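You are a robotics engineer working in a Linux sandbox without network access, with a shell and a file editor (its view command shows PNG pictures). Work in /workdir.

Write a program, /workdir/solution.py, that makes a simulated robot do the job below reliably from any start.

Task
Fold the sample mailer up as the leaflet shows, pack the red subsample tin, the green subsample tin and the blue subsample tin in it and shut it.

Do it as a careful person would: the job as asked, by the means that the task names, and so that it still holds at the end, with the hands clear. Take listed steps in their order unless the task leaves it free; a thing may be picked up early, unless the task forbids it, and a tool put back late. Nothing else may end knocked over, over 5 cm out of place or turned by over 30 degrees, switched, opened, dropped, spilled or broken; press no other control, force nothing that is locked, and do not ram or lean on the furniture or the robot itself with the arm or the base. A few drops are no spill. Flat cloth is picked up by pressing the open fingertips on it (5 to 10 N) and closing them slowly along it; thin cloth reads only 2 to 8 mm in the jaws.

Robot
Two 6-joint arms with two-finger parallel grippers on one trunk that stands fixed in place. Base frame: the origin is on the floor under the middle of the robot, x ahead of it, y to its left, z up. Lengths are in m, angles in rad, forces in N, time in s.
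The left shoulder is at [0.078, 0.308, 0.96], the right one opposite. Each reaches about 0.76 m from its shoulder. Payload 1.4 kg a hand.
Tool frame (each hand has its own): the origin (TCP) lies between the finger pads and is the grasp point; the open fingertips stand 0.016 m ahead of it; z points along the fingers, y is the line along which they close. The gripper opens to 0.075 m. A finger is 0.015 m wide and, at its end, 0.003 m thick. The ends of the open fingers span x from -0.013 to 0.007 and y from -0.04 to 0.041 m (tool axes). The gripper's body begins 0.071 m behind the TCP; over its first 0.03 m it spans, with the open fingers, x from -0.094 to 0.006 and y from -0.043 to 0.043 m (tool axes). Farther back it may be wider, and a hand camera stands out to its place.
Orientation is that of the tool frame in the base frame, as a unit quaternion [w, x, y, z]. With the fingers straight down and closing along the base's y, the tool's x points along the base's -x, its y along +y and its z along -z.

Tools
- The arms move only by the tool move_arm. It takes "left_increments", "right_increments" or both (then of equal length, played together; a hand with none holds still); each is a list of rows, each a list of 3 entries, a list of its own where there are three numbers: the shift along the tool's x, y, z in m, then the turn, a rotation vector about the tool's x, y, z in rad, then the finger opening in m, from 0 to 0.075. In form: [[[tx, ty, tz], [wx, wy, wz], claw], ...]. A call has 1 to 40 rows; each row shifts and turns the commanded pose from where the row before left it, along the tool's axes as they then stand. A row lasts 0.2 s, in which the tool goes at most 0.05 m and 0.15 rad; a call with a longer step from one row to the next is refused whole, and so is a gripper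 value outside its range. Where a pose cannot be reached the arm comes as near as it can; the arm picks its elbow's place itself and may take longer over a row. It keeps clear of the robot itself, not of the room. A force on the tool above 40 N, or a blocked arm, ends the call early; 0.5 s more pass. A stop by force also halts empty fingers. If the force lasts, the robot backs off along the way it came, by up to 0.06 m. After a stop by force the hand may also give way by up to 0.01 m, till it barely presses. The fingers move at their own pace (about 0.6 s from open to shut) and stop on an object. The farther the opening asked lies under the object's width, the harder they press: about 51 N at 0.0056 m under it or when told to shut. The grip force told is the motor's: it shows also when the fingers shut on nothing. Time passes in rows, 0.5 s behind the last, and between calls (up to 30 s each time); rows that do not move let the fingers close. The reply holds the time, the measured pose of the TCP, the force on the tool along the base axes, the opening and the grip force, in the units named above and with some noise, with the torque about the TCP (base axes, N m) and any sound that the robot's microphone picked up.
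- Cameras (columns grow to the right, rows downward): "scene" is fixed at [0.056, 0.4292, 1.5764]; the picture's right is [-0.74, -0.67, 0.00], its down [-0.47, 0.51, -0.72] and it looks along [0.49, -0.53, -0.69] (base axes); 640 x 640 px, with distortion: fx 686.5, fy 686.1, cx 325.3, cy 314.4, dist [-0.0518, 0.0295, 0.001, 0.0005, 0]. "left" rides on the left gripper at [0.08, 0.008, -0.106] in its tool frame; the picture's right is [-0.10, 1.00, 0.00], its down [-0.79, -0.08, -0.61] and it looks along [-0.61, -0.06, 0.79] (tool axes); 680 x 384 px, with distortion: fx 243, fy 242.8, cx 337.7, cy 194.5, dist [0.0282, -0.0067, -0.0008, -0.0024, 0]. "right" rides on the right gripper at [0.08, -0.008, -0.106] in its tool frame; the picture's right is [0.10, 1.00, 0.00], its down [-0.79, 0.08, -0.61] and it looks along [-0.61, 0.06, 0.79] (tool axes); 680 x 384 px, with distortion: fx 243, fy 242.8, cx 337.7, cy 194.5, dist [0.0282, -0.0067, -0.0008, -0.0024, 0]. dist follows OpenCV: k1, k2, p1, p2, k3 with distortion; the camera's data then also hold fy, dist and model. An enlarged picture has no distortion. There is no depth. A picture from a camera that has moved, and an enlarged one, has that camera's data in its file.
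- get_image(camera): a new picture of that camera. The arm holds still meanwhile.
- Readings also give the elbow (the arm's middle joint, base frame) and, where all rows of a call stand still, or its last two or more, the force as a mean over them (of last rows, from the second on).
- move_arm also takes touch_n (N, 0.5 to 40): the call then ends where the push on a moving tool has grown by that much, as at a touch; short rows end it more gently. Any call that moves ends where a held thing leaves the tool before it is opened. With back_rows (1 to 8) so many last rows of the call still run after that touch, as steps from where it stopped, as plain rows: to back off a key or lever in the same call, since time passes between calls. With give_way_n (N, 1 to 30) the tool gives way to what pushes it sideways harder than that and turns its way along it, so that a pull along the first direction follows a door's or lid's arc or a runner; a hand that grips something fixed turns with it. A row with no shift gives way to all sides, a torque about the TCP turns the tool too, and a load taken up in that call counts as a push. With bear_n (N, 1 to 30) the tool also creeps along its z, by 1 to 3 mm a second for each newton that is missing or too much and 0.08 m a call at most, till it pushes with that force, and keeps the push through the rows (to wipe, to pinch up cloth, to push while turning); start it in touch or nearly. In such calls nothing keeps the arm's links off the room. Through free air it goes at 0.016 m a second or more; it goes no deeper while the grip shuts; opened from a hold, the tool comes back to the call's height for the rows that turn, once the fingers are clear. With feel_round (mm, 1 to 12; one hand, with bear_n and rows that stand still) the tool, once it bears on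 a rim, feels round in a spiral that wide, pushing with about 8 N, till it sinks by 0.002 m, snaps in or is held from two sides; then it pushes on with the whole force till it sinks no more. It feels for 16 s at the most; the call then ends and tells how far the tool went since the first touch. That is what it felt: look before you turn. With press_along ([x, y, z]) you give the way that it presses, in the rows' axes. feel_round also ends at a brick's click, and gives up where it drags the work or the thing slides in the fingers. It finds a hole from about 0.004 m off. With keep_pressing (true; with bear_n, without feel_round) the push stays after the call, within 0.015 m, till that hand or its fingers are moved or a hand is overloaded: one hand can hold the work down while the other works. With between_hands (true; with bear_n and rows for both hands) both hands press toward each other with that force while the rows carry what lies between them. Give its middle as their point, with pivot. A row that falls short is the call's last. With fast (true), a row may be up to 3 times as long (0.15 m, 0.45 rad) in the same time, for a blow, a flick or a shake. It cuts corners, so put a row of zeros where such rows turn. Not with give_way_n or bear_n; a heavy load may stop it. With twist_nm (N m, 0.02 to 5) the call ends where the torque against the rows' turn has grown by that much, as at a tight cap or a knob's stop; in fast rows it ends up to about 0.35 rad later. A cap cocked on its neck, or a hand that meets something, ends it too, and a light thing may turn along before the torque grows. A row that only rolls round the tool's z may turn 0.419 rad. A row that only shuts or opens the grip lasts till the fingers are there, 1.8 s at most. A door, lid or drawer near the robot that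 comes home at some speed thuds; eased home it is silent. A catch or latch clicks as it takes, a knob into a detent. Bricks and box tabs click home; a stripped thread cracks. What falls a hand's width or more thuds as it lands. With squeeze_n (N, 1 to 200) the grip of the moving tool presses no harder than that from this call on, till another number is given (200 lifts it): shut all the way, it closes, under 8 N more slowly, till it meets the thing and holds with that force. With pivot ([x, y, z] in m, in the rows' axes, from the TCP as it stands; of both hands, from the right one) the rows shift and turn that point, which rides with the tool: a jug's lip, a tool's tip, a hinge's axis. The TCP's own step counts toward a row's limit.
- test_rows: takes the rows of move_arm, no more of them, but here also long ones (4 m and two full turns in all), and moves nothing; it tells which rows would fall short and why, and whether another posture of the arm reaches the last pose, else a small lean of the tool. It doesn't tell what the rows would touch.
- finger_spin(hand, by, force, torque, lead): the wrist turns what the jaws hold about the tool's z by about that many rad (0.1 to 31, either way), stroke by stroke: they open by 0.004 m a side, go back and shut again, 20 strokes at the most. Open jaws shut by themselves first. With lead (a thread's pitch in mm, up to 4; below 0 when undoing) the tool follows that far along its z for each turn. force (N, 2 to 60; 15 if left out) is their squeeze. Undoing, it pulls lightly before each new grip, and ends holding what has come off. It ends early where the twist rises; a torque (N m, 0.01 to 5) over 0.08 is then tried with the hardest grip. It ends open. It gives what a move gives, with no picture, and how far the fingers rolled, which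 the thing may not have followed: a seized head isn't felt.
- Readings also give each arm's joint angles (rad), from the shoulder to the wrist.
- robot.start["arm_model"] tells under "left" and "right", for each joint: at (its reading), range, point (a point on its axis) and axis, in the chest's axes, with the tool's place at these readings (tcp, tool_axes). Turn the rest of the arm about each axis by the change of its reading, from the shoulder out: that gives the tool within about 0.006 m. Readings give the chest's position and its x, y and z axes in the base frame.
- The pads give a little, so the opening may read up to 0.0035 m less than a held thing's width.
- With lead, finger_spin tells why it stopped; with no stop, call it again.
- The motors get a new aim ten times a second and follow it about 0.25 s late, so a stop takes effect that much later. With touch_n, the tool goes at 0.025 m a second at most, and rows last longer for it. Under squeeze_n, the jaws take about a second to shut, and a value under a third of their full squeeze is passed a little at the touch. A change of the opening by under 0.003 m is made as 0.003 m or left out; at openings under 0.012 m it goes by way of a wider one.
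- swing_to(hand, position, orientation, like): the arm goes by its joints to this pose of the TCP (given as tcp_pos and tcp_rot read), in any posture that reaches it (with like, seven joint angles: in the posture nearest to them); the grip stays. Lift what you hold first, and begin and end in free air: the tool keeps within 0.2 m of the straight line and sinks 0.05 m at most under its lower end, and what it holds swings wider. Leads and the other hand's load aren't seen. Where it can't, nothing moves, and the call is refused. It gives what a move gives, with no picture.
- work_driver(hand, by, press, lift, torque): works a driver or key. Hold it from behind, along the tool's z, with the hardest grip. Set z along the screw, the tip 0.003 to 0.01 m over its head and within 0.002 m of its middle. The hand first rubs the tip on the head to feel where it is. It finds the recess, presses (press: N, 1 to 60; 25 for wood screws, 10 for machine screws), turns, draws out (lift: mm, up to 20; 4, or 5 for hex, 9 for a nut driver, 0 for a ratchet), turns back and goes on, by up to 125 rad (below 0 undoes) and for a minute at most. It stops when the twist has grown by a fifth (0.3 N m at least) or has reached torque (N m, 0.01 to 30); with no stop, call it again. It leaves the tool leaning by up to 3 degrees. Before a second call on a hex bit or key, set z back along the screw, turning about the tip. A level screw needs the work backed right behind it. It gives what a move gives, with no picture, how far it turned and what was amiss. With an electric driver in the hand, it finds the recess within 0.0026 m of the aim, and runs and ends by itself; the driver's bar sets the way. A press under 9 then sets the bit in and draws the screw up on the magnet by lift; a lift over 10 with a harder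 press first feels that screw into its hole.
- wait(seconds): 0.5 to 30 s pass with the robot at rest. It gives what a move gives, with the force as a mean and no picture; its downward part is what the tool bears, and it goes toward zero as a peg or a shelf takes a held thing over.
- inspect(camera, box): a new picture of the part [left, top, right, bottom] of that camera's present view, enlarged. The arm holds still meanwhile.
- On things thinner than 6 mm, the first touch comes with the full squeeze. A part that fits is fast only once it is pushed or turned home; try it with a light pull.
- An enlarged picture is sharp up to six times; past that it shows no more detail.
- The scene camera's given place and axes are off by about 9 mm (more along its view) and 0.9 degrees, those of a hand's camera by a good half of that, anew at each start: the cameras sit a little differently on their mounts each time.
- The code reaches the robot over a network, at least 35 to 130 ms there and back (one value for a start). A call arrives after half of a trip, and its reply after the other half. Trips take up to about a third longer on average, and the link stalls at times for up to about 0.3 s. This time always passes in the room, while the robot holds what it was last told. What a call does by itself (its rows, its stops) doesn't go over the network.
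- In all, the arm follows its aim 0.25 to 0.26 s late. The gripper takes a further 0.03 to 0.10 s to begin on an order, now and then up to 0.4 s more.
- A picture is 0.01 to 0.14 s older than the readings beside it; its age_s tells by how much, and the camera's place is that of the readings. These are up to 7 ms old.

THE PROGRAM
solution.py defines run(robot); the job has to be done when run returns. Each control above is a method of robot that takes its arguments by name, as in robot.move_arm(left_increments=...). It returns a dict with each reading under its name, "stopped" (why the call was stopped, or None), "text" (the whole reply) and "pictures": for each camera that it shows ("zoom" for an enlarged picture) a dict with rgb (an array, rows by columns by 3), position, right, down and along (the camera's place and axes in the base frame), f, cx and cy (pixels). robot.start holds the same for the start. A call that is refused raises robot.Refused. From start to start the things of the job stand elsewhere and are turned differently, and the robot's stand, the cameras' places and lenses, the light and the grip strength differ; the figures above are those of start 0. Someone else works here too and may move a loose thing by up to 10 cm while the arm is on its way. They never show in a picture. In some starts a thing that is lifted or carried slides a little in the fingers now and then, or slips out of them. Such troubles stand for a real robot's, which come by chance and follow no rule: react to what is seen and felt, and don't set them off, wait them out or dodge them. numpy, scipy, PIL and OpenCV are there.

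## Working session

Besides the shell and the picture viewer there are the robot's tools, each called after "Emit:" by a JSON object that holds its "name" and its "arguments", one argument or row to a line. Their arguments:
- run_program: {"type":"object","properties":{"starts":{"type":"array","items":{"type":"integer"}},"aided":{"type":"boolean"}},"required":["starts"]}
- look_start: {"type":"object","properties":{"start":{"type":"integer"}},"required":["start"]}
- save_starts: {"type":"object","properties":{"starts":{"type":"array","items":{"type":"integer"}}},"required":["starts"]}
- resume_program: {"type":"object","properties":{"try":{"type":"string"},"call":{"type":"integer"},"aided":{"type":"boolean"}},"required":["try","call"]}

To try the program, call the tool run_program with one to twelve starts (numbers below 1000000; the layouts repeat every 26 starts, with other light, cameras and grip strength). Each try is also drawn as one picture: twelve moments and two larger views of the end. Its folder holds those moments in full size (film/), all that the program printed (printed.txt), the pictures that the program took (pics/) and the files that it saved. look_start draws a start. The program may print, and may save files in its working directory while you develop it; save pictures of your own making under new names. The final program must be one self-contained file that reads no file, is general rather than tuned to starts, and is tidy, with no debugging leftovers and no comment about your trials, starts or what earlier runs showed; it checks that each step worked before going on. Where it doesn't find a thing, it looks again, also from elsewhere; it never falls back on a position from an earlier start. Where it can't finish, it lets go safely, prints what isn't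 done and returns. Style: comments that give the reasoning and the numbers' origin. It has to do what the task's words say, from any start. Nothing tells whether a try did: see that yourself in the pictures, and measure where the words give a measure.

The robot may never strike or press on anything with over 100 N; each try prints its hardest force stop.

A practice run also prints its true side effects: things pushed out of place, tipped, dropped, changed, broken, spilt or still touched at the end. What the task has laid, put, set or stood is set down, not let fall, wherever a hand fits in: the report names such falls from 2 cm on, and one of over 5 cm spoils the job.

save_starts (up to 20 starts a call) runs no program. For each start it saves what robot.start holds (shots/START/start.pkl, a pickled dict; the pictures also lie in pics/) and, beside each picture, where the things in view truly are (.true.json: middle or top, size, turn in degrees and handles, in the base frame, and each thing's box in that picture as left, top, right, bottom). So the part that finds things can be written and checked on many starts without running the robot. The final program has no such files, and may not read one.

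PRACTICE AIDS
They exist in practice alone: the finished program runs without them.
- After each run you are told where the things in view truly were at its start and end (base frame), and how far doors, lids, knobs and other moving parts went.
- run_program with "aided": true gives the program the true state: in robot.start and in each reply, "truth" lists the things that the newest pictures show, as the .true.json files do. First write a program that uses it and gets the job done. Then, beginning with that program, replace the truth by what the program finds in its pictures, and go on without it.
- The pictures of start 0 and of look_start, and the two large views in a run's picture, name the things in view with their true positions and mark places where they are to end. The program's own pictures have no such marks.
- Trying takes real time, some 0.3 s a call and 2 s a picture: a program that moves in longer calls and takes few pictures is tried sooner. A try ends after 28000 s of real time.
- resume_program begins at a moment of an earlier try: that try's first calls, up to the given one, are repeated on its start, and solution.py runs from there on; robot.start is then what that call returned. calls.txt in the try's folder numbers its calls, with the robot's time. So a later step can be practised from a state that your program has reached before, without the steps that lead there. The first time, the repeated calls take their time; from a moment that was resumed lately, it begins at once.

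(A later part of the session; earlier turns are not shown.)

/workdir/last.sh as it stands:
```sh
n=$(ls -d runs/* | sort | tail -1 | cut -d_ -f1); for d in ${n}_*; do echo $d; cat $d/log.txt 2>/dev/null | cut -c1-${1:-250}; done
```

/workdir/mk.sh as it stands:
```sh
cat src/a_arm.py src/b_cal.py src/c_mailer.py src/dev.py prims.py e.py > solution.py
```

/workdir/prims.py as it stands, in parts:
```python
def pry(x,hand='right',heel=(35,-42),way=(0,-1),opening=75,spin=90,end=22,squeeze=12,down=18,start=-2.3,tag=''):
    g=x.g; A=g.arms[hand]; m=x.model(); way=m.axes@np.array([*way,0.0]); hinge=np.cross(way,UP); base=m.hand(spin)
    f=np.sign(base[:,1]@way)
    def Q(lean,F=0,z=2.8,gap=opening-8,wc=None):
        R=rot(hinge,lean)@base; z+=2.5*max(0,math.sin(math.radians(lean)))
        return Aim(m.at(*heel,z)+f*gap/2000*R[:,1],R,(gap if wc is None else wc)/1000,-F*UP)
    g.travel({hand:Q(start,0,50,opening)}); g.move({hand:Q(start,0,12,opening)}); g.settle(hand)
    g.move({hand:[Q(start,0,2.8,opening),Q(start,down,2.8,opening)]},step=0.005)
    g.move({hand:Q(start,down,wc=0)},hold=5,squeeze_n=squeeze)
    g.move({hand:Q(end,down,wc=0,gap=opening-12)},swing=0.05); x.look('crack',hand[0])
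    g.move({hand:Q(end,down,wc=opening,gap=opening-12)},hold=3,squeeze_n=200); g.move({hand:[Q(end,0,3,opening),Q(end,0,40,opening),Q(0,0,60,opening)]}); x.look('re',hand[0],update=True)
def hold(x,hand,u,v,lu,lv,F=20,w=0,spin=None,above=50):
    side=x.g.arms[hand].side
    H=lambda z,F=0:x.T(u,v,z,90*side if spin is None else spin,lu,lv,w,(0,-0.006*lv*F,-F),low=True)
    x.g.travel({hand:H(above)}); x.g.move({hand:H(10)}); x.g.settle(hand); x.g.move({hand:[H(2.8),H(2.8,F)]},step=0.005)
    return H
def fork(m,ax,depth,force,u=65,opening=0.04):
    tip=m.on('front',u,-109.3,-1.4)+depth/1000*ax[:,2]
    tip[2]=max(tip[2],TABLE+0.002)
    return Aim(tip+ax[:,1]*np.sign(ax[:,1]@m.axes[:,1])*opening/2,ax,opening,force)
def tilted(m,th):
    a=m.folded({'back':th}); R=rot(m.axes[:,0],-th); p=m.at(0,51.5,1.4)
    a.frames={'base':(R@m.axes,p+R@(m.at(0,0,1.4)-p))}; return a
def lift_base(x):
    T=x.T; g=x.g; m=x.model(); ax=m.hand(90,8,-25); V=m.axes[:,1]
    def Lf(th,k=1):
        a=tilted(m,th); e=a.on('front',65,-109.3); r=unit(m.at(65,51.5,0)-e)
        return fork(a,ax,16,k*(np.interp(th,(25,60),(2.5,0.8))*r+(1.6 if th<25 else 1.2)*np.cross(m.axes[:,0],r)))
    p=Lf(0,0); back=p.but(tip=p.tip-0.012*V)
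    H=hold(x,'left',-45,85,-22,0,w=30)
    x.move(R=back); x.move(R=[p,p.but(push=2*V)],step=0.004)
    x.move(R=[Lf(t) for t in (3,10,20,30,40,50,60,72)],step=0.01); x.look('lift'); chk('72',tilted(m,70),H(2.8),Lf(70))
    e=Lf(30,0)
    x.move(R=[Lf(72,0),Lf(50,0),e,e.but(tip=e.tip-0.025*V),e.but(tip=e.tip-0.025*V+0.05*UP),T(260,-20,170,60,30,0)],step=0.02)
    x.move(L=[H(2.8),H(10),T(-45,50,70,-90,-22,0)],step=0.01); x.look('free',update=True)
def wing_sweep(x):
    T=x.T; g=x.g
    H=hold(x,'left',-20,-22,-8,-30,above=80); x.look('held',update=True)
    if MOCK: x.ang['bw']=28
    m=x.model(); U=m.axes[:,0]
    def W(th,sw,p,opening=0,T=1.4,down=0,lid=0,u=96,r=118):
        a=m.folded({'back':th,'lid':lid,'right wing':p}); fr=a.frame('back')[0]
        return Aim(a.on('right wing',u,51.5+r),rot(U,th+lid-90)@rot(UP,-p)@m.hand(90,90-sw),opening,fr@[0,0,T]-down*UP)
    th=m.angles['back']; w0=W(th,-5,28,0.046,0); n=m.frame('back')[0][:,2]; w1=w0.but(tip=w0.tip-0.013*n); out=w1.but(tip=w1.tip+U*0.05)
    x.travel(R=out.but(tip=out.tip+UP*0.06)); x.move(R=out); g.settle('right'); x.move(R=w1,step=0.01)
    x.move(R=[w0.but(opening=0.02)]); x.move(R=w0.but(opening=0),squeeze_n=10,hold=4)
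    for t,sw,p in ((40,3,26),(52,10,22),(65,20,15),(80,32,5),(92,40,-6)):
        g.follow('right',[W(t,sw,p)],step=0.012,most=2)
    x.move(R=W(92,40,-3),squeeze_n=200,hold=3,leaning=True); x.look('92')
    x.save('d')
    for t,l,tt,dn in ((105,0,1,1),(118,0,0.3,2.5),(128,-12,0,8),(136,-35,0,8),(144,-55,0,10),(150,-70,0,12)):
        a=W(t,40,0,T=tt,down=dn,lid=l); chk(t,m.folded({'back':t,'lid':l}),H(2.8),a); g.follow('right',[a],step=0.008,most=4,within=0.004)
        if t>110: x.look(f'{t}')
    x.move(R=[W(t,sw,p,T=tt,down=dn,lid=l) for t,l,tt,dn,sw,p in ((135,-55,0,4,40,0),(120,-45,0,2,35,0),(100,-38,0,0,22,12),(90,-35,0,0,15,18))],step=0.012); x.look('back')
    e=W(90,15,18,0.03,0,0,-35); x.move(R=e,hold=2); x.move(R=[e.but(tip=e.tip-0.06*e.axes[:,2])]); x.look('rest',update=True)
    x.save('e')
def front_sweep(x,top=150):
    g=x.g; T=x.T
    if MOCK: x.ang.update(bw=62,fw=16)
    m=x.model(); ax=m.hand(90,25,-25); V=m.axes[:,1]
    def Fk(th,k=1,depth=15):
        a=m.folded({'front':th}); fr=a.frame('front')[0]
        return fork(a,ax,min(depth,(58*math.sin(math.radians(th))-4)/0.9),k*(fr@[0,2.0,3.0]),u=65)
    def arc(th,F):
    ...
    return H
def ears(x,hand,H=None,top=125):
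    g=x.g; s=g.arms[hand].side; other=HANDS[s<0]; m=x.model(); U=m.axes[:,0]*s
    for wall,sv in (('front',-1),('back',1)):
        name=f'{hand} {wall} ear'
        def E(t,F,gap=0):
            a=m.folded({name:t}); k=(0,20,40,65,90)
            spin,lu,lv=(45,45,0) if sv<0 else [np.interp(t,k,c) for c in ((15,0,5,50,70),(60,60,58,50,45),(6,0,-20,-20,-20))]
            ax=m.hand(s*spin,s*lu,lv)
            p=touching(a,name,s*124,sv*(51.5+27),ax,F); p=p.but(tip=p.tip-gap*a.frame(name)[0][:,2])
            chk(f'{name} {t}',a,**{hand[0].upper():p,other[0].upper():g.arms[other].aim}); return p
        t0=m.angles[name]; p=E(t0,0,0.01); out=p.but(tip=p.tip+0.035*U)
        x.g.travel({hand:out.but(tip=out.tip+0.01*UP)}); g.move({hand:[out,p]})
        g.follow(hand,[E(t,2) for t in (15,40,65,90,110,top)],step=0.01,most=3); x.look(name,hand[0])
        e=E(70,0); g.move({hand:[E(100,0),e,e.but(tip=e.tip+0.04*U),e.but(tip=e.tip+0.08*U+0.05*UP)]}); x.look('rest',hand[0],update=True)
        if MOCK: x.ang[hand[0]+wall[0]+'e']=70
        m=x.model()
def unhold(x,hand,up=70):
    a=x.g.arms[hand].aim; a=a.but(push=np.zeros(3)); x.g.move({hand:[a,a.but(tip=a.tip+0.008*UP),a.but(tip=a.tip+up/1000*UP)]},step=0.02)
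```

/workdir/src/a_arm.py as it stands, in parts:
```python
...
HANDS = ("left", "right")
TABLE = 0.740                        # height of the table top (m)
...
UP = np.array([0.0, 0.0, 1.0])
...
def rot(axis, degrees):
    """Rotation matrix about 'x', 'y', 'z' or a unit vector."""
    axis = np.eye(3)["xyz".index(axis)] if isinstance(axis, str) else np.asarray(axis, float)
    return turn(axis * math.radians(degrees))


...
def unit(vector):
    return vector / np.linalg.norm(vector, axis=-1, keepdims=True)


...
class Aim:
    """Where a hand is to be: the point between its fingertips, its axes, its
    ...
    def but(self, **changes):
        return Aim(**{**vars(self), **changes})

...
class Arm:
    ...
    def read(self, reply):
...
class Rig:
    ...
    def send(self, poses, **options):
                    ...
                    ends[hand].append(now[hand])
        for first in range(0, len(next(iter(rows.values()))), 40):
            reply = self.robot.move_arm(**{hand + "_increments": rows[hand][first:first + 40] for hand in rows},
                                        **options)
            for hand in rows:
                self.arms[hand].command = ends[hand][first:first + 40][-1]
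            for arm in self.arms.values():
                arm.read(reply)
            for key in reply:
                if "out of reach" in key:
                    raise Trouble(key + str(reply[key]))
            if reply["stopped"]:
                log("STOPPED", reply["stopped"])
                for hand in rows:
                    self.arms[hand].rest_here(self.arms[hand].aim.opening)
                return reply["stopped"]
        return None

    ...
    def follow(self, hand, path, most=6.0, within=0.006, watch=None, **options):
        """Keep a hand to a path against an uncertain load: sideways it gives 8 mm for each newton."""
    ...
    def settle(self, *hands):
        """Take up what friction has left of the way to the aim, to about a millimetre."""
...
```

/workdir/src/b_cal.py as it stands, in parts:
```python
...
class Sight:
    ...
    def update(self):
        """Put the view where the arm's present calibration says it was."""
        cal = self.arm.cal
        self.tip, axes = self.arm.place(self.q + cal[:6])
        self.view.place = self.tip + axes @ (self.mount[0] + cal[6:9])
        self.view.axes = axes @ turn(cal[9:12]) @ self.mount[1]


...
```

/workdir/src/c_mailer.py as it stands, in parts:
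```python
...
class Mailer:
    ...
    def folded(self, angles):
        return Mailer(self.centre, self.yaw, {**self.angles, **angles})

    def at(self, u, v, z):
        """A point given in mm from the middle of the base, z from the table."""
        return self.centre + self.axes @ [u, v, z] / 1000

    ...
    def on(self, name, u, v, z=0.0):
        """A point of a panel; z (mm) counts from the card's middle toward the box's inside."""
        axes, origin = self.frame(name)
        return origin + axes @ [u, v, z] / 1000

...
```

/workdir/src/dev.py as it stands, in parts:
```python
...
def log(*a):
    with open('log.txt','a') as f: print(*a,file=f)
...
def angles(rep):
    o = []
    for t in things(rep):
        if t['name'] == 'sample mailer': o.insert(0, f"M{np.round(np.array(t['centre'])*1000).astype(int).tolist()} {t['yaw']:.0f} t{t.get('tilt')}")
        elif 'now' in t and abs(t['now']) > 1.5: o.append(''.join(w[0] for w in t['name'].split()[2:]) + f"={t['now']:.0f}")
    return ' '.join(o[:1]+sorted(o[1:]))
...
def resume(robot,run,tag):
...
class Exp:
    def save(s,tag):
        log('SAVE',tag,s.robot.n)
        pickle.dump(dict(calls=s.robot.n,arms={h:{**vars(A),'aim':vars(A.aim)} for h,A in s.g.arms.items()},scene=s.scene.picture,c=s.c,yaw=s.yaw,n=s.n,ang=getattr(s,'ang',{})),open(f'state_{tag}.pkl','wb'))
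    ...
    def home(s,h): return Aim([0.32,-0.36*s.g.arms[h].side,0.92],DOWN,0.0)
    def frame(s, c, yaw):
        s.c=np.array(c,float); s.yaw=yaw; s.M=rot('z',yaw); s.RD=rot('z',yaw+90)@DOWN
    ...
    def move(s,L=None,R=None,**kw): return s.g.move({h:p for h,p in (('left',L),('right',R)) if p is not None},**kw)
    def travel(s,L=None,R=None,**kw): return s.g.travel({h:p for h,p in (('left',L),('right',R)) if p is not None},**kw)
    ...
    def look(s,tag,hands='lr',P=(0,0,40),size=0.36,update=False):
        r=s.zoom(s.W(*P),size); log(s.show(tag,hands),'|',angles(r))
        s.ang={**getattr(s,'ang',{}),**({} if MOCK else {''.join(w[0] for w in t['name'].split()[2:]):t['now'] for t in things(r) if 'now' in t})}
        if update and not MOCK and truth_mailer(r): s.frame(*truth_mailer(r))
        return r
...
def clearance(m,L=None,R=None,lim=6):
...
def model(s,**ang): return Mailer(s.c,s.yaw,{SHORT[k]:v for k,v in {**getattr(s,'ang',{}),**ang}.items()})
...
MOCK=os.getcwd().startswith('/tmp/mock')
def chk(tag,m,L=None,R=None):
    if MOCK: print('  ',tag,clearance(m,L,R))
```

```bash
cd /workdir && sh last.sh; cat mont.py; python3 mont.py '*zoom' 3 400 -6:
```

```text
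runs/041_start15
top | l e[0 -2 -5] w21.8 g0 F[1 1 22] P[0.0 0.0 -20.0] | r e[-4 -2 -0] w39.6 g0 F[-1 -4 4] P[1.7 2.1 -4.4] | M[443, -43, 741] -87 t0 bw=62 fw=126
rest | l e[1 -2 -5] w21.8 g0 F[0 1 22] P[0.0 0.0 -20.0] | r e[-2 5 5] w39.5 g0 F[0 0 -4] P[0.0 0.0 0.0] | M[443, -43, 741] -87 t0 bw=61 fw=73
SAVE f 124
right front ear | r e[-2 -2 1] w0.0 g42 F[1 7 -1] P[-0.9 1.8 -0.2] | M[443, -43, 741] -87 t0 bw=61 fw=64 rfe=127
rest | r e[-2 5 4] w0.0 g41 F[-1 -1 -3] P[0.0 0.0 0.0] | M[443, -43, 741] -87 t0 bw=61 fw=64 rfe=64
import sys,glob
from PIL import Image, ImageDraw
d=sorted(glob.glob('runs/*'))[-1]
pat=sys.argv[1] if len(sys.argv)>1 else '*zoom'
cols=int(sys.argv[2]) if len(sys.argv)>2 else 4
sz=int(sys.argv[3]) if len(sys.argv)>3 else 480
sl=eval('slice('+sys.argv[4]+')') if len(sys.argv)>4 else slice(None)
if len(sys.argv)>5: d=glob.glob('runs/'+sys.argv[5]+'*')[0]
f=sorted(sum([glob.glob(f'{d}/pics/{p}.png') for p in pat.split(',')],[]),key=lambda p:int(p.split('/')[-1].split('_')[0]))
f=[p for p in f if not p.split('/')[-1].startswith('000_')][sl]
ims=[Image.open(p) for p in f]
ims=[i.resize((sz,sz*i.size[1]//i.size[0]),Image.LANCZOS).point(lambda v:int(255*(v/255)**0.75)) for i in ims]
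h=max(i.size[1] for i in ims)
W=Image.new('RGB',(cols*sz,h*((len(f)+cols-1)//cols)))
for i,(p,im) in enumerate(zip(f,ims)):
    ImageDraw.Draw(im).text((4,4),p.split('/')[-1],fill=(255,255,0))
    W.paste(im,((i%cols)*sz,(i//cols)*h))
W.save('v/m.png'); print(d,len(f))Traceback (most recent call last):
  File "/workdir/mont.py", line 7, in <module>
    sl=eval('slice('+sys.argv[4]+')') if len(sys.argv)>4 else slice(None)
       ~~~~^^^^^^^^^^^^^^^^^^^^^^^^^^
  File "<string>", line 1
    slice(-6:)
            ^
SyntaxError: invalid syntax
```

```bash
cd /workdir && for r in 031; do f=$(ls -d runs/${r}_*|head -1); echo $f; sed -n '/^def run(/,$p' $f/solution.py; done; grep -l "way=(1,0)\|way=(-1" runs/*/solution.py; grep -h "pry(x,.*way" runs/*/solution.py | grep -v def
```

```text
runs/031_start14
def run(robot):
    x=resume(robot,'030','b'); T=x.T; A=x.g.arms['right']
    x.move(R=A.aim.but(opening=0.075),hold=3); x.move(R=[A.aim.but(push=(0,0,0)),A.aim.but(push=(0,0,0),tip=A.aim.tip+[0,0,0.04])]); x.look('rest',update=True)
    H=lambda z,F=0:T(-55,45,z,-90,-30,0,66,(0,0,-F),low=True)
    P=lambda v,z,F=(0,0,0),tv=-25:T(55,v,z,90,25,tv,75,F,f=1)
    def arc(th,r,F,tv=-25):
        t=math.radians(th); return P(-51.5-r*math.cos(t)-1.4*math.sin(t),1.4+r*math.sin(t)-1.4*math.cos(t),(0,F*math.sin(t),F*math.cos(t)),tv)
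    def edge(th,depth,F,N,tv=-25):
        t=math.radians(th); l=math.radians(-tv); r=57.8
        return P(-51.5-r*math.cos(t)-1.4*math.sin(t)+depth*math.sin(l),1.4+r*math.sin(t)-1.4*math.cos(t)-depth*math.cos(l),(0,F*math.sin(t)+N*math.cos(t),F*math.cos(t)-N*math.sin(t)),tv=tv)
    x.move(R=P(-125,50)); x.travel(L=H(60)); x.move(L=H(10),R=P(-120,-8)); x.g.settle('left')
    x.move(L=[H(2.8),H(2.8,20)],step=0.005); x.save('a')
    a=x.ang['fw']
    x.move(R=[edge(a,20,0,0),edge(a,20,0,2),edge(35,20,2.5,2)],step=0.006); x.look('35')
    x.move(R=[edge(50,20,2.5,1),arc(65,40,3),arc(80,42,3.3),arc(90,42,3.3)],step=0.008); x.look('90'); x.save('b')
    last=90
    for top in (90,110,130,150,175):
        if top>90: x.move(R=[arc(t,42,3.3,-20) for t in list(range(last+30,top,15))+[top]],step=0.01); x.look(f'{top}')
        last=int(0.64*top-12)-20
        x.move(R=[arc(t,42,0,-20) for t in list(range(top-20,last,-15))+[last]],step=0.015); x.look('rest')
    x.save('c')
```

```bash
cd /workdir && cp prims.py old/prims_041.py && python3 - <<'E'
s=open('prims.py').read()
a=s.index('def pry('); b=s.index('def hold(')
s=s[:a]+'''def pry(x,jobs,end=22,squeeze=12,down=18,start=-2.3):
    g=x.g; m=x.model()
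    def Q(lean,F=0,z=2.8,gap=67,wc=75):
        o={}
        for hand,(heel,way,spin) in jobs.items():
            way=m.axes@np.array([*way,0.0]); base=m.hand(spin); f=np.sign(base[:,1]@way)
            R=rot(np.cross(way,UP),lean)@base
            o[hand]=Aim(m.at(*heel,z+2.5*max(0,math.sin(math.radians(lean))))+f*gap/2000*R[:,1],R,wc/1000,-F*UP)
        return o
    def seq(*qs): return {h:[q[h] for q in qs] for h in jobs}
    g.travel(Q(start,0,50,75)); g.move(Q(start,0,12,75)); g.settle(*jobs)
    g.move(seq(Q(start,0,2.8,75),Q(start,down,2.8,75)),step=0.005)
    g.move(Q(start,down,wc=0),hold=5,squeeze_n=squeeze)
    g.move(Q(end,down,wc=0,gap=63),swing=0.05); x.look('crack')
    g.move(Q(end,down,gap=63),hold=3,squeeze_n=200); g.move(seq(Q(end,0,3,75),Q(end,0,40,75),Q(0,0,60,75))); x.look('re',update=True)
'''+s[b:]
a=s.index('def lift_base('); b=s.index('def ears(')
s=s[:a]+'''def lift_base(x):
    T=x.T; g=x.g; m=x.model(); ax=m.hand(90,8,-25); V=m.axes[:,1]; f0=m.angles['front']
    def Lf(th,k=1,f=None,depth=16):
        a=tilted(m.folded({'front':f0 if f is None else f}),th); e=a.on('front',65,-109.3); r=unit(m.at(65,51.5,0)-e)
        return fork(a,ax,min(depth,((e[2]-TABLE)*1000-2)/0.9),k*(np.interp(th,(25,60),(2.5,0.8))*r+np.interp(th,(10,30),(2.2,1.2))*np.cross(m.axes[:,0],r)))
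    p=Lf(0,0); back=p.but(tip=p.tip-0.012*V)
    x.move(R=back.but(tip=back.tip+0.05*UP))
    H=hold(x,'left',-45,85,-22,0,w=30)
    x.move(R=back.but(tip=back.tip+0.006*UP)); g.settle('right'); x.move(R=[back,p,p.but(push=2.5*V)],step=0.004)
    x.move(R=[Lf(0,1,f0+4),Lf(0,1,15),Lf(0,1,22)],step=0.006)
    x.move(R=[Lf(t,1,22) for t in (3,10,20,30,40,50,60,72)],step=0.01); x.look('lift'); chk('72',tilted(m,70),H(2.8),Lf(70))
    e=Lf(30,0)
    x.move(R=[Lf(72,0,20),Lf(50,0,15),e,e.but(tip=e.tip-0.025*V),e.but(tip=e.tip-0.025*V+0.05*UP),T(260,-20,170,60,30,0)],step=0.02)
    x.move(L=[H(2.8),H(10),T(-45,50,70,-90,-22,0)],step=0.01); x.look('free',update=True)
def wing_sweep(x):
    T=x.T; g=x.g
    H=hold(x,'left',-20,-22,-8,-30,above=80); x.look('held',update=True)
    if MOCK: x.ang['bw']=28
    m=x.model(); U=m.axes[:,0]
    def W(th,sw,p,opening=0,T=1.4,down=0,lid=0,u=96,r=118):
        a=m.folded({'back':th,'lid':lid,'right wing':p}); fr=a.frame('back')[0]
        return Aim(a.on('right wing',u,51.5+r),rot(U,th+lid-90)@rot(UP,-p)@m.hand(90,90-sw),opening,fr@[0,0,T]-down*UP)
    th=m.angles['back']; w0=W(th,-5,28,0.046,0); n=m.frame('back')[0][:,2]; w1=w0.but(tip=w0.tip-0.013*n); out=w1.but(tip=w1.tip+U*0.05)
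    x.travel(R=out.but(tip=out.tip+UP*0.06)); x.move(R=out); g.settle('right'); x.move(R=w1,step=0.01)
    x.move(R=[w0.but(opening=0.02)]); x.move(R=w0.but(opening=0),squeeze_n=10,hold=4)
    for t,sw,p in ((40,3,26),(52,10,22),(65,20,15),(80,32,5),(92,40,-6),(105,40,-3),(117,40,0)):
        g.follow('right',[W(t,sw,p)],step=0.012,most=2)
    x.look('117')
    x.move(R=[W(t,sw,p,T=0) for t,sw,p in ((100,40,0),(85,35,0),(72,25,5))],step=0.015)
    e=W(72,25,5,0.04,0); x.move(R=e,hold=2,squeeze_n=200); e=e.but(tip=e.tip-0.05*e.axes[:,2]); x.move(R=[e,e.but(tip=e.tip+m.axes@[0.05,-0.03,0.02])]); x.look('rest',update=True)
    unhold(x,'left',40)
def front_sweep(x,top=128):
    g=x.g; T=x.T
    m=x.model(); ax=m.hand(90,28,-25); V=m.axes[:,1]
    def Fk(th,k=1,depth=15):
        a=m.folded({'front':th}); fr=a.frame('front')[0]
        return fork(a,ax,min(depth,(58*math.sin(math.radians(th))-3)/0.8),k*(fr@[0,2.0,2.5]),u=60)
    def arc(th,F):
        a=m.folded({'front':th}); fr=a.frame('front')[0]
        return Aim(a.on('front',60,-51.5-48,-1.4)+ax[:,1]*np.sign(ax[:,1]@V)*0.02,ax,0.04,fr@[0,0,F])
    th=m.angles['front']; p=Fk(th,0); back=p.but(tip=p.tip-0.012*V)
    H=hold(x,'left',-55,20,-28,0,w=44,F=25); x.travel(R=back.but(tip=back.tip+0.09*UP))
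    x.move(R=back.but(tip=back.tip+0.006*UP)); g.settle('right'); x.move(R=[back,p,p.but(push=2*V)],step=0.004)
    x.move(R=[Fk(t) for t in (th+5,25,35,50)],step=0.006)
    for t in (65,78,90,105,118,top,top):
        chk(t,m.folded({'front':t}),H(2.8),arc(t,4)); g.follow('right',[arc(t,3.2)],step=0.01,most=3)
    x.look('top')
    e=arc(55,0); x.move(R=[arc(t,0) for t in (110,90,70)]+[e.but(tip=e.tip+0.04*UP)],step=0.015); x.look('rest',update=True)
    return H
'''+s[b:]
open('prims.py','w').write(s)
E
cat > e.py <<'E'
def run(robot):
    x=Exp(robot); T=x.T
    pry(x,{'right':((147,-24),(1,0),0),'left':((-147,-24),(-1,0),0)})
    x.move(L=T(-150,-24,90,-45))
    pry(x,{'right':((35,-42),(0,-1),90)})
    if MOCK: x.ang={'fw':7}
    x.save('a'); lift_base(x); x.save('b'); wing_sweep(x); x.save('c')
    if MOCK: x.ang['bw']=62
    front_sweep(x); x.save('d')
    if MOCK: x.ang['fw']=66
    ears(x,'right'); x.save('e')
E
sh mk.sh && python3 mock.py 15 | sed 's/L.tip.base 0,//' | grep -E 'LR|fing|body|wrist|cam|^15'
```

```text
   72 L.tip/back 0, R.tip/front X8, LR body 16
   118  L.fing/front 0, L.fing/left front ear 4, L.body/front X1, L.body/left front ear 4, R.tip/front X1, LR body 24
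   128  L.fing/front X9, L.fing/left front ear 5, L.body/front 4, L.body/left front ear 5, R.tip/front X1, LR body 21
   128  L.fing/front X9, L.fing/left front ear 5, L.body/front 4, L.body/left front ear 5, R.tip/front X1, LR body 21
   right front ear 0.0  R.fing/right front ear 5
15 ok 104 160
```

```bash
cd /workdir && sed -i "s/hold(x,'left',-55,20,-28,0,w=44,F=25)/hold(x,'left',-55,24,-27,8,w=40,F=25)/" prims.py && sh mk.sh && python3 mock.py 15 | sed 's/L.tip.base 0,//' | grep -E 'LR|fing|body|wrist|cam|^15'
```

```text
   72 L.tip/back 0, R.tip/front X8, LR body 16
   65 L.tip/base X1, L.fing/back 2, L.fing/lid 5, L.fing/left back ear 5, L.body/back X2, L.body/lid 0, L.body/left back ear 2, L.body/left wing 0, R.tip/front X7
   78 L.tip/base X1, L.fing/back 2, L.fing/lid 5, L.fing/left back ear 5, L.body/back X2, L.body/lid 0, L.body/left back ear 2, L.body/left wing 0, R.tip/front X10
   90 L.tip/base X1, L.fing/back 2, L.fing/lid 5, L.fing/left back ear 5, L.body/back X2, L.body/lid 0, L.body/left back ear 2, L.body/left wing 0, R.tip/front 0
   105 L.tip/base X1, L.fing/back 2, L.fing/lid 5, L.fing/left back ear 5, L.body/back X2, L.body/lid 0, L.body/left back ear 2, L.body/left wing 0, R.tip/front X0
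   118 L.tip/base X1, L.fing/back 2, L.fing/lid 5, L.fing/left back ear 5, L.body/back X2, L.body/lid 0, L.body/left back ear 2, L.body/left wing 0, R.tip/front X1
   128 L.tip/base X1, L.fing/back 2, L.fing/lid 5, L.fing/left back ear 5, L.body/back X2, L.body/lid 0, L.body/left back ear 2, L.body/left wing 0, R.tip/front X1, LR body 22
   128 L.tip/base X1, L.fing/back 2, L.fing/lid 5, L.fing/left back ear 5, L.body/back X2, L.body/lid 0, L.body/left back ear 2, L.body/left wing 0, R.tip/front X1, LR body 22
   right front ear 0.0 L.tip/base X1, L.fing/back 2, L.fing/lid 5, L.fing/left back ear 5, L.body/back X2, L.body/lid 0, L.body/left back ear 2, L.body/left wing 0, R.fing/right front ear 5
   right front ear 15 L.tip/base X1, L.fing/back 2, L.fing/lid 5, L.fing/left back ear 5, L.body/back X2, L.body/lid 0, L.body/left back ear 2, L.body/left wing 0, R.tip/right front ear 1
   right front ear 40 L.tip/base X1, L.fing/back 2, L.fing/lid 5, L.fing/left back ear 5, L.body/back X2, L.body/lid 0, L.body/left back ear 2, L.body/left wing 0, R.tip/right front ear 0
   right front ear 65 L.tip/base X1, L.fing/back 2, L.fing/lid 5, L.fing/left back ear 5, L.body/back X2, L.body/lid 0, L.body/left back ear 2, L.body/left wing 0, R.tip/right front ear 0
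   right front ear 90 L.tip/base X1, L.fing/back 2, L.fing/lid 5, L.fing/left back ear 5, L.body/back X2, L.body/lid 0, L.body/left back ear 2, L.body/left wing 0, R.tip/right front ear 0
   right front ear 110 L.tip/base X1, L.fing/back 2, L.fing/lid 5, L.fing/left back ear 5, L.body/back X2, L.body/lid 0, L.body/left back ear 2, L.body/left wing 0, R.tip/right front ear 0
   right front ear 125 L.tip/base X1, L.fing/back 2, L.fing/lid 5, L.fing/left back ear 5, L.body/back X2, L.body/lid 0, L.body/left back ear 2, L.body/left wing 0, R.tip/right front ear 0
   right front ear 70 L.tip/base X1, L.fing/back 2, L.fing/lid 5, L.fing/left back ear 5, L.body/back X2, L.body/lid 0, L.body/left back ear 2, L.body/left wing 0, R.tip/right front ear 0
   right front ear 100 L.tip/base X1, L.fing/back 2, L.fing/lid 5, L.fing/left back ear 5, L.body/back X2, L.body/lid 0, L.body/left back ear 2, L.body/left wing 0, R.tip/right front ear 0
   right back ear 0.0 L.tip/base X1, L.fing/back 2, L.fing/lid 5, L.fing/left back ear 5, L.body/back X2, L.body/lid 0, L.body/left back ear 2, L.body/left wing 0
   right back ear 15 L.tip/base X1, L.fing/back 2, L.fing/lid 5, L.fing/left back ear 5, L.body/back X2, L.body/lid 0, L.body/left back ear 2, L.body/left wing 0, R.tip/right back ear 0
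   right back ear 40 L.tip/base X1, L.fing/back 2, L.fing/lid 5, L.fing/left back ear 5, L.body/back X2, L.body/lid 0, L.body/left back ear 2, L.body/left wing 0, R.tip/right back ear 0
   right back ear 65 L.tip/base X1, L.fing/back 2, L.fing/lid 5, L.fing/left back ear 5, L.body/back X2, L.body/lid 0, L.body/left back ear 2, L.body/left wing 0, R.tip/right back ear 0
   right back ear 90 L.tip/base X1, L.fing/back 2, L.fing/lid 5, L.fing/left back ear 5, L.body/back X2, L.body/lid 0, L.body/left back ear 2, L.body/left wing 0, R.tip/right back ear 0
   right back ear 110 L.tip/base X1, L.fing/back 2, L.fing/lid 5, L.fing/left back ear 5, L.body/back X2, L.body/lid 0, L.body/left back ear 2, L.body/left wing 0, R.tip/right back ear 0
   right back ear 125 L.tip/base X1, L.fing/back 2, L.fing/lid 5, L.fing/left back ear 5, L.body/back X2, L.body/lid 0, L.body/left back ear 2, L.body/left wing 0, R.tip/right back ear 0
   right back ear 70 L.tip/base X1, L.fing/back 2, L.fing/lid 5, L.fing/left back ear 5, L.body/back X2, L.body/lid 0, L.body/left back ear 2, L.body/left wing 0, R.tip/right back ear 0
   right back ear 100 L.tip/base X1, L.fing/back 2, L.fing/lid 5, L.fing/left back ear 5, L.body/back X2, L.body/lid 0, L.body/left back ear 2, L.body/left wing 0, R.tip/right back ear 0
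15 ok 104 161
```

```bash
cd /workdir && sed -i "s/hold(x,'left',-55,24,-27,8,w=40,F=25)/hold(x,'left',-55,23,-27,0,w=36,F=25)/" prims.py && python3 - <<'E'
s=open('src/dev.py').read()
s=s.replace("    if MOCK: print('  ',tag,clearance(m,L,R))","""    if MOCK:
        o=[c for c in clearance(m,L,R).split(', ') if c and c not in SEEN and not ('.tip/' in c and 'X' not in c)]; SEEN.update(o)
        if o: print('  ',tag,', '.join(o))
SEEN=set()""")
open('src/dev.py','w').write(s)
E
sh mk.sh && python3 mock.py 15
```

```text
   72 R.tip/front X8, LR body 16
   65 R.tip/front X7
   78 R.tip/front X10
   105 R.tip/front X0
   118 L.body/front 1, L.body/left front ear 5, R.tip/front X1, LR body 23
   128 L.fing/front 2, L.fing/left front ear 5, L.body/front 4, LR body 20
   right front ear 0.0 R.fing/right front ear 5
15 ok 104 160
```

Emit:
{"name": "run_program", "arguments": {
  "starts": [15],
  "aided": true
}}

```text
start 15: the program crashed; ended at 23 s after 13 calls; force stops 0; side effects: none; picture: runs/042_start15/film.png
truly, at the start (base frame, m): sample mailer middle [0.427, -0.042, 0.741], turned -97.0 degrees; subsample tin middle [0.498, 0.216, 0.749], turned -120.0 degrees; sample mailer inside top [0.431, -0.042, 0.743], turned -97.0 degrees; subsample tin middle [0.609, 0.157, 0.749], turned -179.0 degrees; subsample tin middle [0.563, -0.313, 0.749], turned -100.0 degrees; sample mailer left front ear middle [0.361, 0.079, 0.741], turned to -0.0 degrees (shut 90.0, open 0.0); sample mailer left inner wall middle [0.448, 0.144, 0.741], turned to -0.0 degrees (shut 90.0, open 0.0); sample mailer left wall top middle [0.445, 0.112, 0.741], turned to -0.0 degrees (shut 90.0, open 0.0); sample mailer left outer wall middle [0.441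, 0.08, 0.741], turned to -0.0 degrees (shut 90.0, open 0.0); sample mailer right front ear middle [0.336, -0.144, 0.741], turned to -0.0 degrees (shut 90.0, open 0.0); sample mailer front wall middle [0.347, -0.032, 0.741], turned to 0.0 degrees (shut 90.0, open 0.0); sample mailer right outer wall middle [0.413, -0.163, 0.741], turned to -0.0 degrees (shut 90.0, open 0.0); sample mailer left back ear middle [0.518, 0.061, 0.741], turned to 0.0 degrees (shut 90.0, open 0.0); sample mailer right wall top middle [0.409, -0.195, 0.741], turned to -0.0 degrees (shut 90.0, open 0.0); sample mailer right inner wall middle [0.406, -0.227, 0.741], turned to -0.0 degrees (shut 90.0, open 0.0); sample mailer right back ear middle [0.493, -0.162, 0.741], turned to 0.0 degrees (shut 90.0, open 0.0)
truly, at the end (base frame, m): sample mailer middle [0.427, -0.042, 0.742], turned -97.0 degrees; subsample tin middle [0.498, 0.216, 0.749], turned -120.0 degrees; sample mailer inside top [0.431, -0.043, 0.743], turned -97.0 degrees; subsample tin middle [0.609, 0.157, 0.749], turned -179.0 degrees; subsample tin middle [0.563, -0.313, 0.749], turned -100.0 degrees; sample mailer right front ear middle [0.335, -0.145, 0.742], turned to 0.2 degrees (shut 90.0, open 0.0); sample mailer right outer wall middle [0.413, -0.164, 0.742], turned to 0.0 degrees (shut 90.0, open 0.0); sample mailer front wall middle [0.347, -0.033, 0.742], turned to 0.1 degrees (shut 90.0, open 0.0); sample mailer left wall top middle [0.445, 0.111, 0.742], turned to 0.7 degrees (shut 90.0, open 0.0); sample mailer right wall top middle [0.409, -0.196, 0.742], turned to 1.0 degrees (shut 90.0, open 0.0); sample mailer left outer wall middle [0.441, 0.079, 0.742], turned to -0.0 degrees (shut 90.0, open 0.0);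 sample mailer left inner wall middle [0.448, 0.143, 0.743], turned to 2.9 degrees (shut 90.0, open 0.0); sample mailer left front ear middle [0.361, 0.078, 0.742], turned to -0.0 degrees (shut 90.0, open 0.0); sample mailer right inner wall middle [0.405, -0.228, 0.742], turned to -0.6 degrees (shut 90.0, open 0.0); sample mailer right back ear middle [0.493, -0.163, 0.742], turned to 0.0 degrees (shut 90.0, open 0.0); sample mailer left back ear middle [0.518, 0.06, 0.742], turned to -0.0 degrees (shut 90.0, open 0.0)
truly, parts that move: sample mailer left front ear turns from 90 (shut) to 0 (open) degrees: -0 at the start, -0 to -0 on the way, -0 at the end; sample mailer left inner wall turns from 90 (shut) to 0 (open) degrees: -0 at the start, -0 to 19.2 on the way, 2.9 at the end; sample mailer left wall top turns from 90 (shut) to 0 (open) degrees: -0 at the start, -0 to 6.7 on the way, 0.7 at the end; sample mailer left outer wall turns from 90 (shut) to 0 (open) degrees: -0 at the start, -0.2 to -0 on the way, -0 at the end; sample mailer right front ear turns from 90 (shut) to 0 (open) degrees: -0 at the start, -0 to 0.2 on the way, 0.2 at the end; sample mailer front wall turns from 90 (shut) to 0 (open) degrees: 0 at the start, 0 to 0.1 on the way, 0.1 at the end; sample mailer right outer wall turns from 90 (shut) to 0 (open) degrees: -0 at the start, -0.2 to -0 on the way, 0 at the end; sample mailer left back ear turns from 90 (shut) to 0 (open) degrees: 0 at the start, 0 to 0 on the way, -0 at the end
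Traceback (most recent call last):
  File "solution.py", line 885, in run
    pry(x,{'right':((35,-42),(0,-1),90)})
    ~~~^^^^^^^^^^^^^^^^^^^^^^^^^^^^^^^^^^
  File "solution.py", line 797, in pry
    g.travel(Q(start,0,50,75)); g.move(Q(start,0,12,75)); g.settle(*jobs)
    ~~~~~~~~^^^^^^^^^^^^^^^^^^
  File "solution.py", line 310, in travel
    return self.move(paths, step=0.1, swing=0.3, hold=hold)
           ~~~~~~~~~^^^^^^^^^^^^^^^^^^^^^^^^^^^^^^^^^^^^^^^
  File "solution.py", line 282, in move
    return self.send({hand: path + path[-1:] * hold for hand, path in poses.items()}, **options)
           ~~~~~~~~~^^^^^^^^^^^^^^^^^^^^^^^^^^^^^^^^^^^^^^^^^^^^^^^^^^^^^^^^^^^^^^^^^^^^^^^^^^^^
  File "solution.py", line 253, in send
    raise Trouble(key + str(reply[key]))
<run_path>.Trouble: right hand out of reach, approached as far as the arm canrow 14 (row 14: the arm would meet the other arm; short by 0.009 m and 0.087 rad)
```

```bash
cd /workdir && sh last.sh | cut -c1-230
```

```text
runs/042_start15
start 15 True
crack | l e[-1 -2 -5] w58.4 g11 F[-7 -4 17] P[-0.0 -0.0 -18.0] | r e[1 2 2] w66.2 g7 F[7 -5 19] P[0.0 0.0 -18.0] | M[427, -42, 742] -97 t0 liw=19 lwt=7 riw=15 rwt=13
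re | l e[-2 1 -0] w75.0 g0 F[3 7 -1] P[0.0 0.0 0.0] | r e[1 1 1] w74.7 g0 F[-3 5 -1] P[0.0 0.0 0.0] | M[427, -42, 742] -97 t0 liw=3
```

```bash
cd /workdir && python3 - <<'E'
s=open('prims.py').read()
s=s.replace("def pry(x,jobs,end=22,squeeze=12,down=18,start=-2.3):","def pry(x,jobs,end=22,squeeze=12,down=18,start=-2.3,gap=67):")
s=s.replace("def Q(lean,F=0,z=2.8,gap=67,wc=75):","def Q(lean,F=0,z=2.8,gap=gap,wc=gap+8):")
a=s.index("    g.travel(Q(start,0,50,75))"); b=s.index('def hold(')
s=s[:a]+'''    G=gap+8; late=down if end<25 else 11
    g.travel(Q(start,0,50,G)); g.move(Q(start,0,12,G)); g.settle(*jobs)
    g.move(seq(Q(start,0,2.8,G),Q(start,down,2.8,G)),step=0.005)
    g.move(Q(start,down,wc=0),hold=5,squeeze_n=squeeze)
    g.move(seq(Q(20,down,wc=0,gap=gap-4),Q(end,late,wc=0,gap=gap-4)),swing=0.05); x.look('crack',''.join(h[0] for h in jobs))
    g.move(Q(end,late,gap=gap-4),hold=3,squeeze_n=200); g.move(seq(Q(end,0,3,G),Q(end/2,0,30,G),Q(0,0,60,G))); x.look('re','',update=True)
'''+s[b:]
open('prims.py','w').write(s)
E
cat > e.py <<'E'
def run(robot):
    x=Exp(robot); T=x.T
    pry(x,{'left':((-157,-24),(-1,0),0)},end=38,gap=58); x.travel(L=x.home('left'))
    pry(x,{'right':((157,-24),(1,0),0)},end=38,gap=58)
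    pry(x,{'right':((35,-42),(0,-1),90)})
    if MOCK: x.ang={'fw':7}
    x.save('a'); lift_base(x); x.save('b'); wing_sweep(x); x.save('c')
    if MOCK: x.ang['bw']=62
    front_sweep(x); x.save('d')
    if MOCK: x.ang['fw']=66
    ears(x,'right'); x.save('e')
E
sh mk.sh && python3 mock.py 15 | tail -1
```

```text
15 ok 113 180
```

Emit:
{"name": "run_program", "arguments": {
  "starts": [15],
  "aided": true
}}

```text
start 15: the program ran to its end; ended at 202 s after 145 calls; force stops 0; side effects: mailer is still touched; picture: runs/043_start15/film.png
truly, at the start (base frame, m): sample mailer middle [0.427, -0.042, 0.741], turned -97.0 degrees; subsample tin middle [0.498, 0.216, 0.749], turned -120.0 degrees; sample mailer inside top [0.431, -0.042, 0.743], turned -97.0 degrees; subsample tin middle [0.609, 0.157, 0.749], turned -179.0 degrees; subsample tin middle [0.563, -0.313, 0.749], turned -100.0 degrees; sample mailer left front ear middle [0.361, 0.079, 0.741], turned to -0.0 degrees (shut 90.0, open 0.0); sample mailer left inner wall middle [0.448, 0.144, 0.741], turned to -0.0 degrees (shut 90.0, open 0.0); sample mailer left wall top middle [0.445, 0.112, 0.741], turned to -0.0 degrees (shut 90.0, open 0.0); sample mailer left outer wall middle [0.441, 0.08, 0.741], turned to -0.0 degrees (shut 90.0, open 0.0); sample mailer right front ear middle [0.336, -0.144, 0.741], turned to -0.0 degrees (shut 90.0, open 0.0); sample mailer front wall middle [0.347, -0.032, 0.741], turned to 0.0 degrees (shut 90.0, open 0.0); sample mailer right outer wall middle [0.413, -0.163, 0.741], turned to -0.0 degrees (shut 90.0, open 0.0); sample mailer left back ear middle [0.518, 0.061, 0.741], turned to 0.0 degrees (shut 90.0, open 0.0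); sample mailer right wall top middle [0.409, -0.195, 0.741], turned to -0.0 degrees (shut 90.0, open 0.0); sample mailer right inner wall middle [0.406, -0.227, 0.741], turned to -0.0 degrees (shut 90.0, open 0.0); sample mailer right back ear middle [0.493, -0.162, 0.741], turned to 0.0 degrees (shut 90.0, open 0.0)
truly, at the end (base frame, m): sample mailer middle [0.43, -0.043, 0.741], turned -96.0 degrees; subsample tin middle [0.498, 0.216, 0.749], turned -120.0 degrees; sample mailer inside top [0.434, -0.043, 0.743], turned -96.0 degrees; subsample tin middle [0.609, 0.157, 0.749], turned -179.0 degrees; subsample tin middle [0.563, -0.313, 0.749], turned -100.0 degrees; sample mailer left outer wall middle [0.442, 0.079, 0.742], turned to 0.5 degrees (shut 90.0, open 0.0); sample mailer left back ear middle [0.51, 0.062, 0.763], turned to 0.2 degrees (shut 90.0, open 0.0); sample mailer back wall middle [0.5, -0.05, 0.764], turned to 50.1 degrees (shut 90.0, open 0.0); sample mailer left wall top middle [0.445, 0.111, 0.742], turned to -0.8 degrees (shut 90.0, open 0.0); sample mailer left front ear middle [0.378, 0.075, 0.766], turned to 0.0 degrees (shut 90.0, open 0.0); sample mailer right inner wall middle [0.412, -0.228, 0.748], turned to 13.1 degrees (shut 90.0, open 0.0); sample mailer front wall middle [0.366, -0.036, 0.767], turned to 63.4 degrees (shut 90.0, open 0.0); sample mailer right wall top middle [0.415, -0.197, 0.742], turned to -0.6 degrees (shut 90.0, open 0.0); sample mailer left inner wall middle [0.448, 0.142, 0.748], turned to 13.4 degrees (shut 90.0, open 0.0); sample mailer right back ear middle [0.474, -0.147, 0.776], turned to 64.1 degrees (shut 90.0, open 0.0); sample mailer left lid wing middle [0.56, 0.048, 0.825], turned to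 0.4 degrees (shut 90.0, open 0.0)
truly, parts that move: sample mailer left front ear turns from 90 (shut) to 0 (open) degrees: -0 at the start, -0 to -0 on the way, 0 at the end; sample mailer left inner wall turns from 90 (shut) to 0 (open) degrees: -0 at the start, -0 to 38.1 on the way, 13.4 at the end; sample mailer left wall top turns from 90 (shut) to 0 (open) degrees: -0 at the start, -1 to 2.7 on the way, -0.8 at the end; sample mailer left outer wall turns from 90 (shut) to 0 (open) degrees: -0 at the start, -0.1 to 1.8 on the way, 0.5 at the end; sample mailer right front ear turns from 90 (shut) to 0 (open) degrees: -0 at the start, -0.6 to 124.3 on the way, 62.4 at the end; sample mailer front wall turns from 90 (shut) to 0 (open) degrees: 0 at the start, 0 to 124.7 on the way, 63.4 at the end; sample mailer right outer wall turns from 90 (shut) to 0 (open) degrees: -0 at the start, -0.2 to 1.1 on the way, 0.2 at the end; sample mailer left back ear turns from 90 (shut) to 0 (open) degrees: 0 at the start, 0 to 0.3 on the way, 0.2 at the end
```

```bash
cd /workdir && sh last.sh | cut -c1-230
```

```text
runs/043_start15
start 15 True
crack | l e[-2 -2 -4] w52.4 g8 F[-7 -6 12] P[-0.0 -0.0 -11.0] | M[427, -39, 742] -97 t0 liw=38 lwt=3
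re | M[427, -39, 742] -97 t0 liw=13
crack | r e[2 2 0] w52.3 g15 F[6 -5 13] P[0.0 -0.0 -11.0] | M[428, -39, 742] -97 t0 riw=38 rwt=4
re | M[428, -39, 742] -97 t0 liw=13 riw=13
crack | r e[-1 -3 1] w64.2 g9 F[5 -8 20] P[0.0 -0.0 -18.0] | M[426, -39, 741] -97 t0 fw=28 riw=13
re | M[426, -39, 742] -97 t0 fw=8 riw=13
SAVE a 34
lift | l e[2 -4 -6] w30.0 g0 F[3 5 23] P[0.0 0.0 -20.0] | r e[1 -1 -4] w39.6 g1 F[5 -8 -1] P[0.0 1.3 -0.6] | M[466, -44, 791] -96 t76 bw=75 fw=16 liw=13 low=2
free | l e[1 -5 -1] w0.0 g41 F[4 8 -0] P[0.0 0.0 0.0] | r e[2 0 1] w0.0 g42 F[-0 -7 -1] P[0.0 0.0 0.0] | M[435, -41, 769] -96 t32 bw=32 fw=11 liw=13 riw=13
SAVE b 50
held | l e[7 -5 -5] w0.0 g41 F[3 -2 21] P[0.0 3.6 -20.0] | r e[2 1 1] w0.0 g42 F[-1 -5 -1] P[0.0 0.0 0.0] | M[427, -39, 741] -97 t0 bw=30 fw=10 liw=13
117 | l e[7 -6 -5] w0.0 g41 F[2 -3 23] P[-0.0 3.6 -20.0] | r e[5 4 -3] w2.9 g10 F[-0 11 -5] P[0.2 -2.4 1.0] | M[425, -40, 741] -99 t0 bw=112 fw=10 l=2
rest | l e[7 -6 -5] w0.0 g41 F[1 -4 23] P[-0.0 3.6 -20.0] | r e[0 2 1] w39.8 g0 F[3 8 1] P[0.0 0.0 0.0] | M[425, -40, 741] -99 t0 bw=58 fw=10 rlw=5
SAVE c 90
top | l e[3 -4 -7] w36.1 g1 F[0 2 26] P[-0.0 -0.0 -25.0] | r e[-2 6 3] w39.8 g0 F[2 -2 3] P[0.5 0.0 -0.4] | M[431, -43, 741] -96 t0 bw=57 fw=125 liw=13
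rest | l e[3 -5 -7] w36.1 g0 F[1 2 26] P[-0.0 -0.0 -25.0] | r e[-1 3 4] w39.8 g0 F[0 -0 -3] P[0.0 0.0 0.0] | M[431, -43, 741] -96 t0 bw=57 fw=71 liw=13
SAVE d 115
right front ear | r e[1 -2 -1] w0.0 g41 F[1 2 2] P[-1.0 -3.9 0.3] | M[430, -43, 741] -96 t0 bw=57 fw=63 rfe=124 riw=13
rest | r e[0 5 1] w0.0 g42 F[-2 1 -3] P[0.0 0.0 0.0] | M[430, -43, 741] -96 t0 bw=57 fw=63 liw=13 rfe=62 riw=13
right back ear | r e[-2 4 1] w0.0 g42 F[2 -5 3] P[-0.8 -1.8 0.3] | M[430, -43, 741] -96 t0 bw=50 fw=63 rbe=127 rfe=62 rlw=5
rest | r e[3 8 4] w0.0 g42 F[-1 -0 -3] P[0.0 0.0 0.0] | M[430, -43, 741] -96 t0 bw=50 fw=63 liw=13 rbe=64 riw=13
SAVE e 145
```

```bash
cd /workdir && python3 - <<'E'
s=open('src/a_arm.py').read()
s=s.replace("""            for key in reply:
""","""            for key in reply:
                if "sound" in key or "heard" in key:
                    log("SOUND", key, reply[key])
""")
open('src/a_arm.py','w').write(s)
E
grep -h -i -m3 "thud\|click" runs/*/printed.txt runs/*/calls.txt 2>/dev/null | head -3
cat >> prims.py <<'E'
def jaw(m,s,point,lean,opening,finger,push=(0,0,0),lv=0):
    ax=m.hand(0,s*lean,lv); out=ax[:,1]*np.sign(ax[:,1]@m.axes[:,0]*s)
    return Aim(point-finger*out*opening/2,ax,opening,push)
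def raise_side(x,hand,V=-15):
    g=x.g; s=g.arms[hand].side; other=HANDS[s<0]; m=x.model(); U=m.axes[:,0]*s; I=hand+' inner'
    def S(o,t,i): return m.folded({hand+' outer':o,hand+' top':t,I:i})
    def Fk(o,i,k=1,lean=48):
        a=S(o,0,i); e=a.on(I,s*213.7,V,-1.4); d=min(0.02,(e[2]-TABLE-0.002)/math.cos(math.radians(lean)))
        return jaw(m,s,e+d*m.hand(0,s*lean)[:,2],lean,0.04,1,k*a.frame(I)[0]@[-s*1.0,0,1.2])
    def arc(o,t,i,F,lean=48):
        a=S(o,t,i); p=jaw(m,s,a.on(I,s*192,V,-1.4),lean,0.04,1,a.frame(I)[0]@[0,0,F])
        chk(f'{o} {t} {i}',a,**{hand[0].upper():p,other[0].upper():g.arms[other].aim}); return p
    i0=m.angles[I]+m.angles[hand+' top']; p=Fk(0,i0,0); out=p.but(tip=p.tip+0.022*U)
    g.travel({hand:out.but(tip=out.tip+0.04*UP)}); g.move({hand:out.but(tip=out.tip+0.005*UP)}); g.settle(hand); g.move({hand:[out,p]},step=0.006)
    g.move({hand:[Fk(3,i0+10),Fk(12,i0+15),arc(25,3,28,1.4)]},step=0.008); x.look('25',hand[0])
    g.follow(hand,[arc(o,3,28,1.5) for o in (45,65,80,92)],step=0.012,most=2); x.look('92',hand[0])
    for t,i,lean in ((8,45,45),(15,60,40),(25,80,35)):
        g.follow(hand,[arc(94,t,i,3.2,lean)],step=0.01,most=3); x.look(f'{t+i}',hand[0])
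    e=arc(25,5,40,0); g.move({hand:[arc(90,15,60,0,40),arc(80,8,45,0),arc(50,5,40,0),e]}); x.look('rest',hand[0],update=True)
E
cat > e.py <<'E'
def run(robot):
    x=resume(robot,'043','e')
    if MOCK: x.ang.update(bw=50,fw=63,rfe=90,rbe=90,riw=13)
    raise_side(x,'right'); x.save('f')
E
sh mk.sh && python3 mock.py 15
```

```text
   25 3 28 R.tip/right inner X15
   45 3 28 R.tip/right inner X24
   94 15 60 LR tip 21
   94 25 80 R.tip/right inner X1, LR tip 22
   25 5 40 R.tip/right inner X22
15 ok 17 22
```

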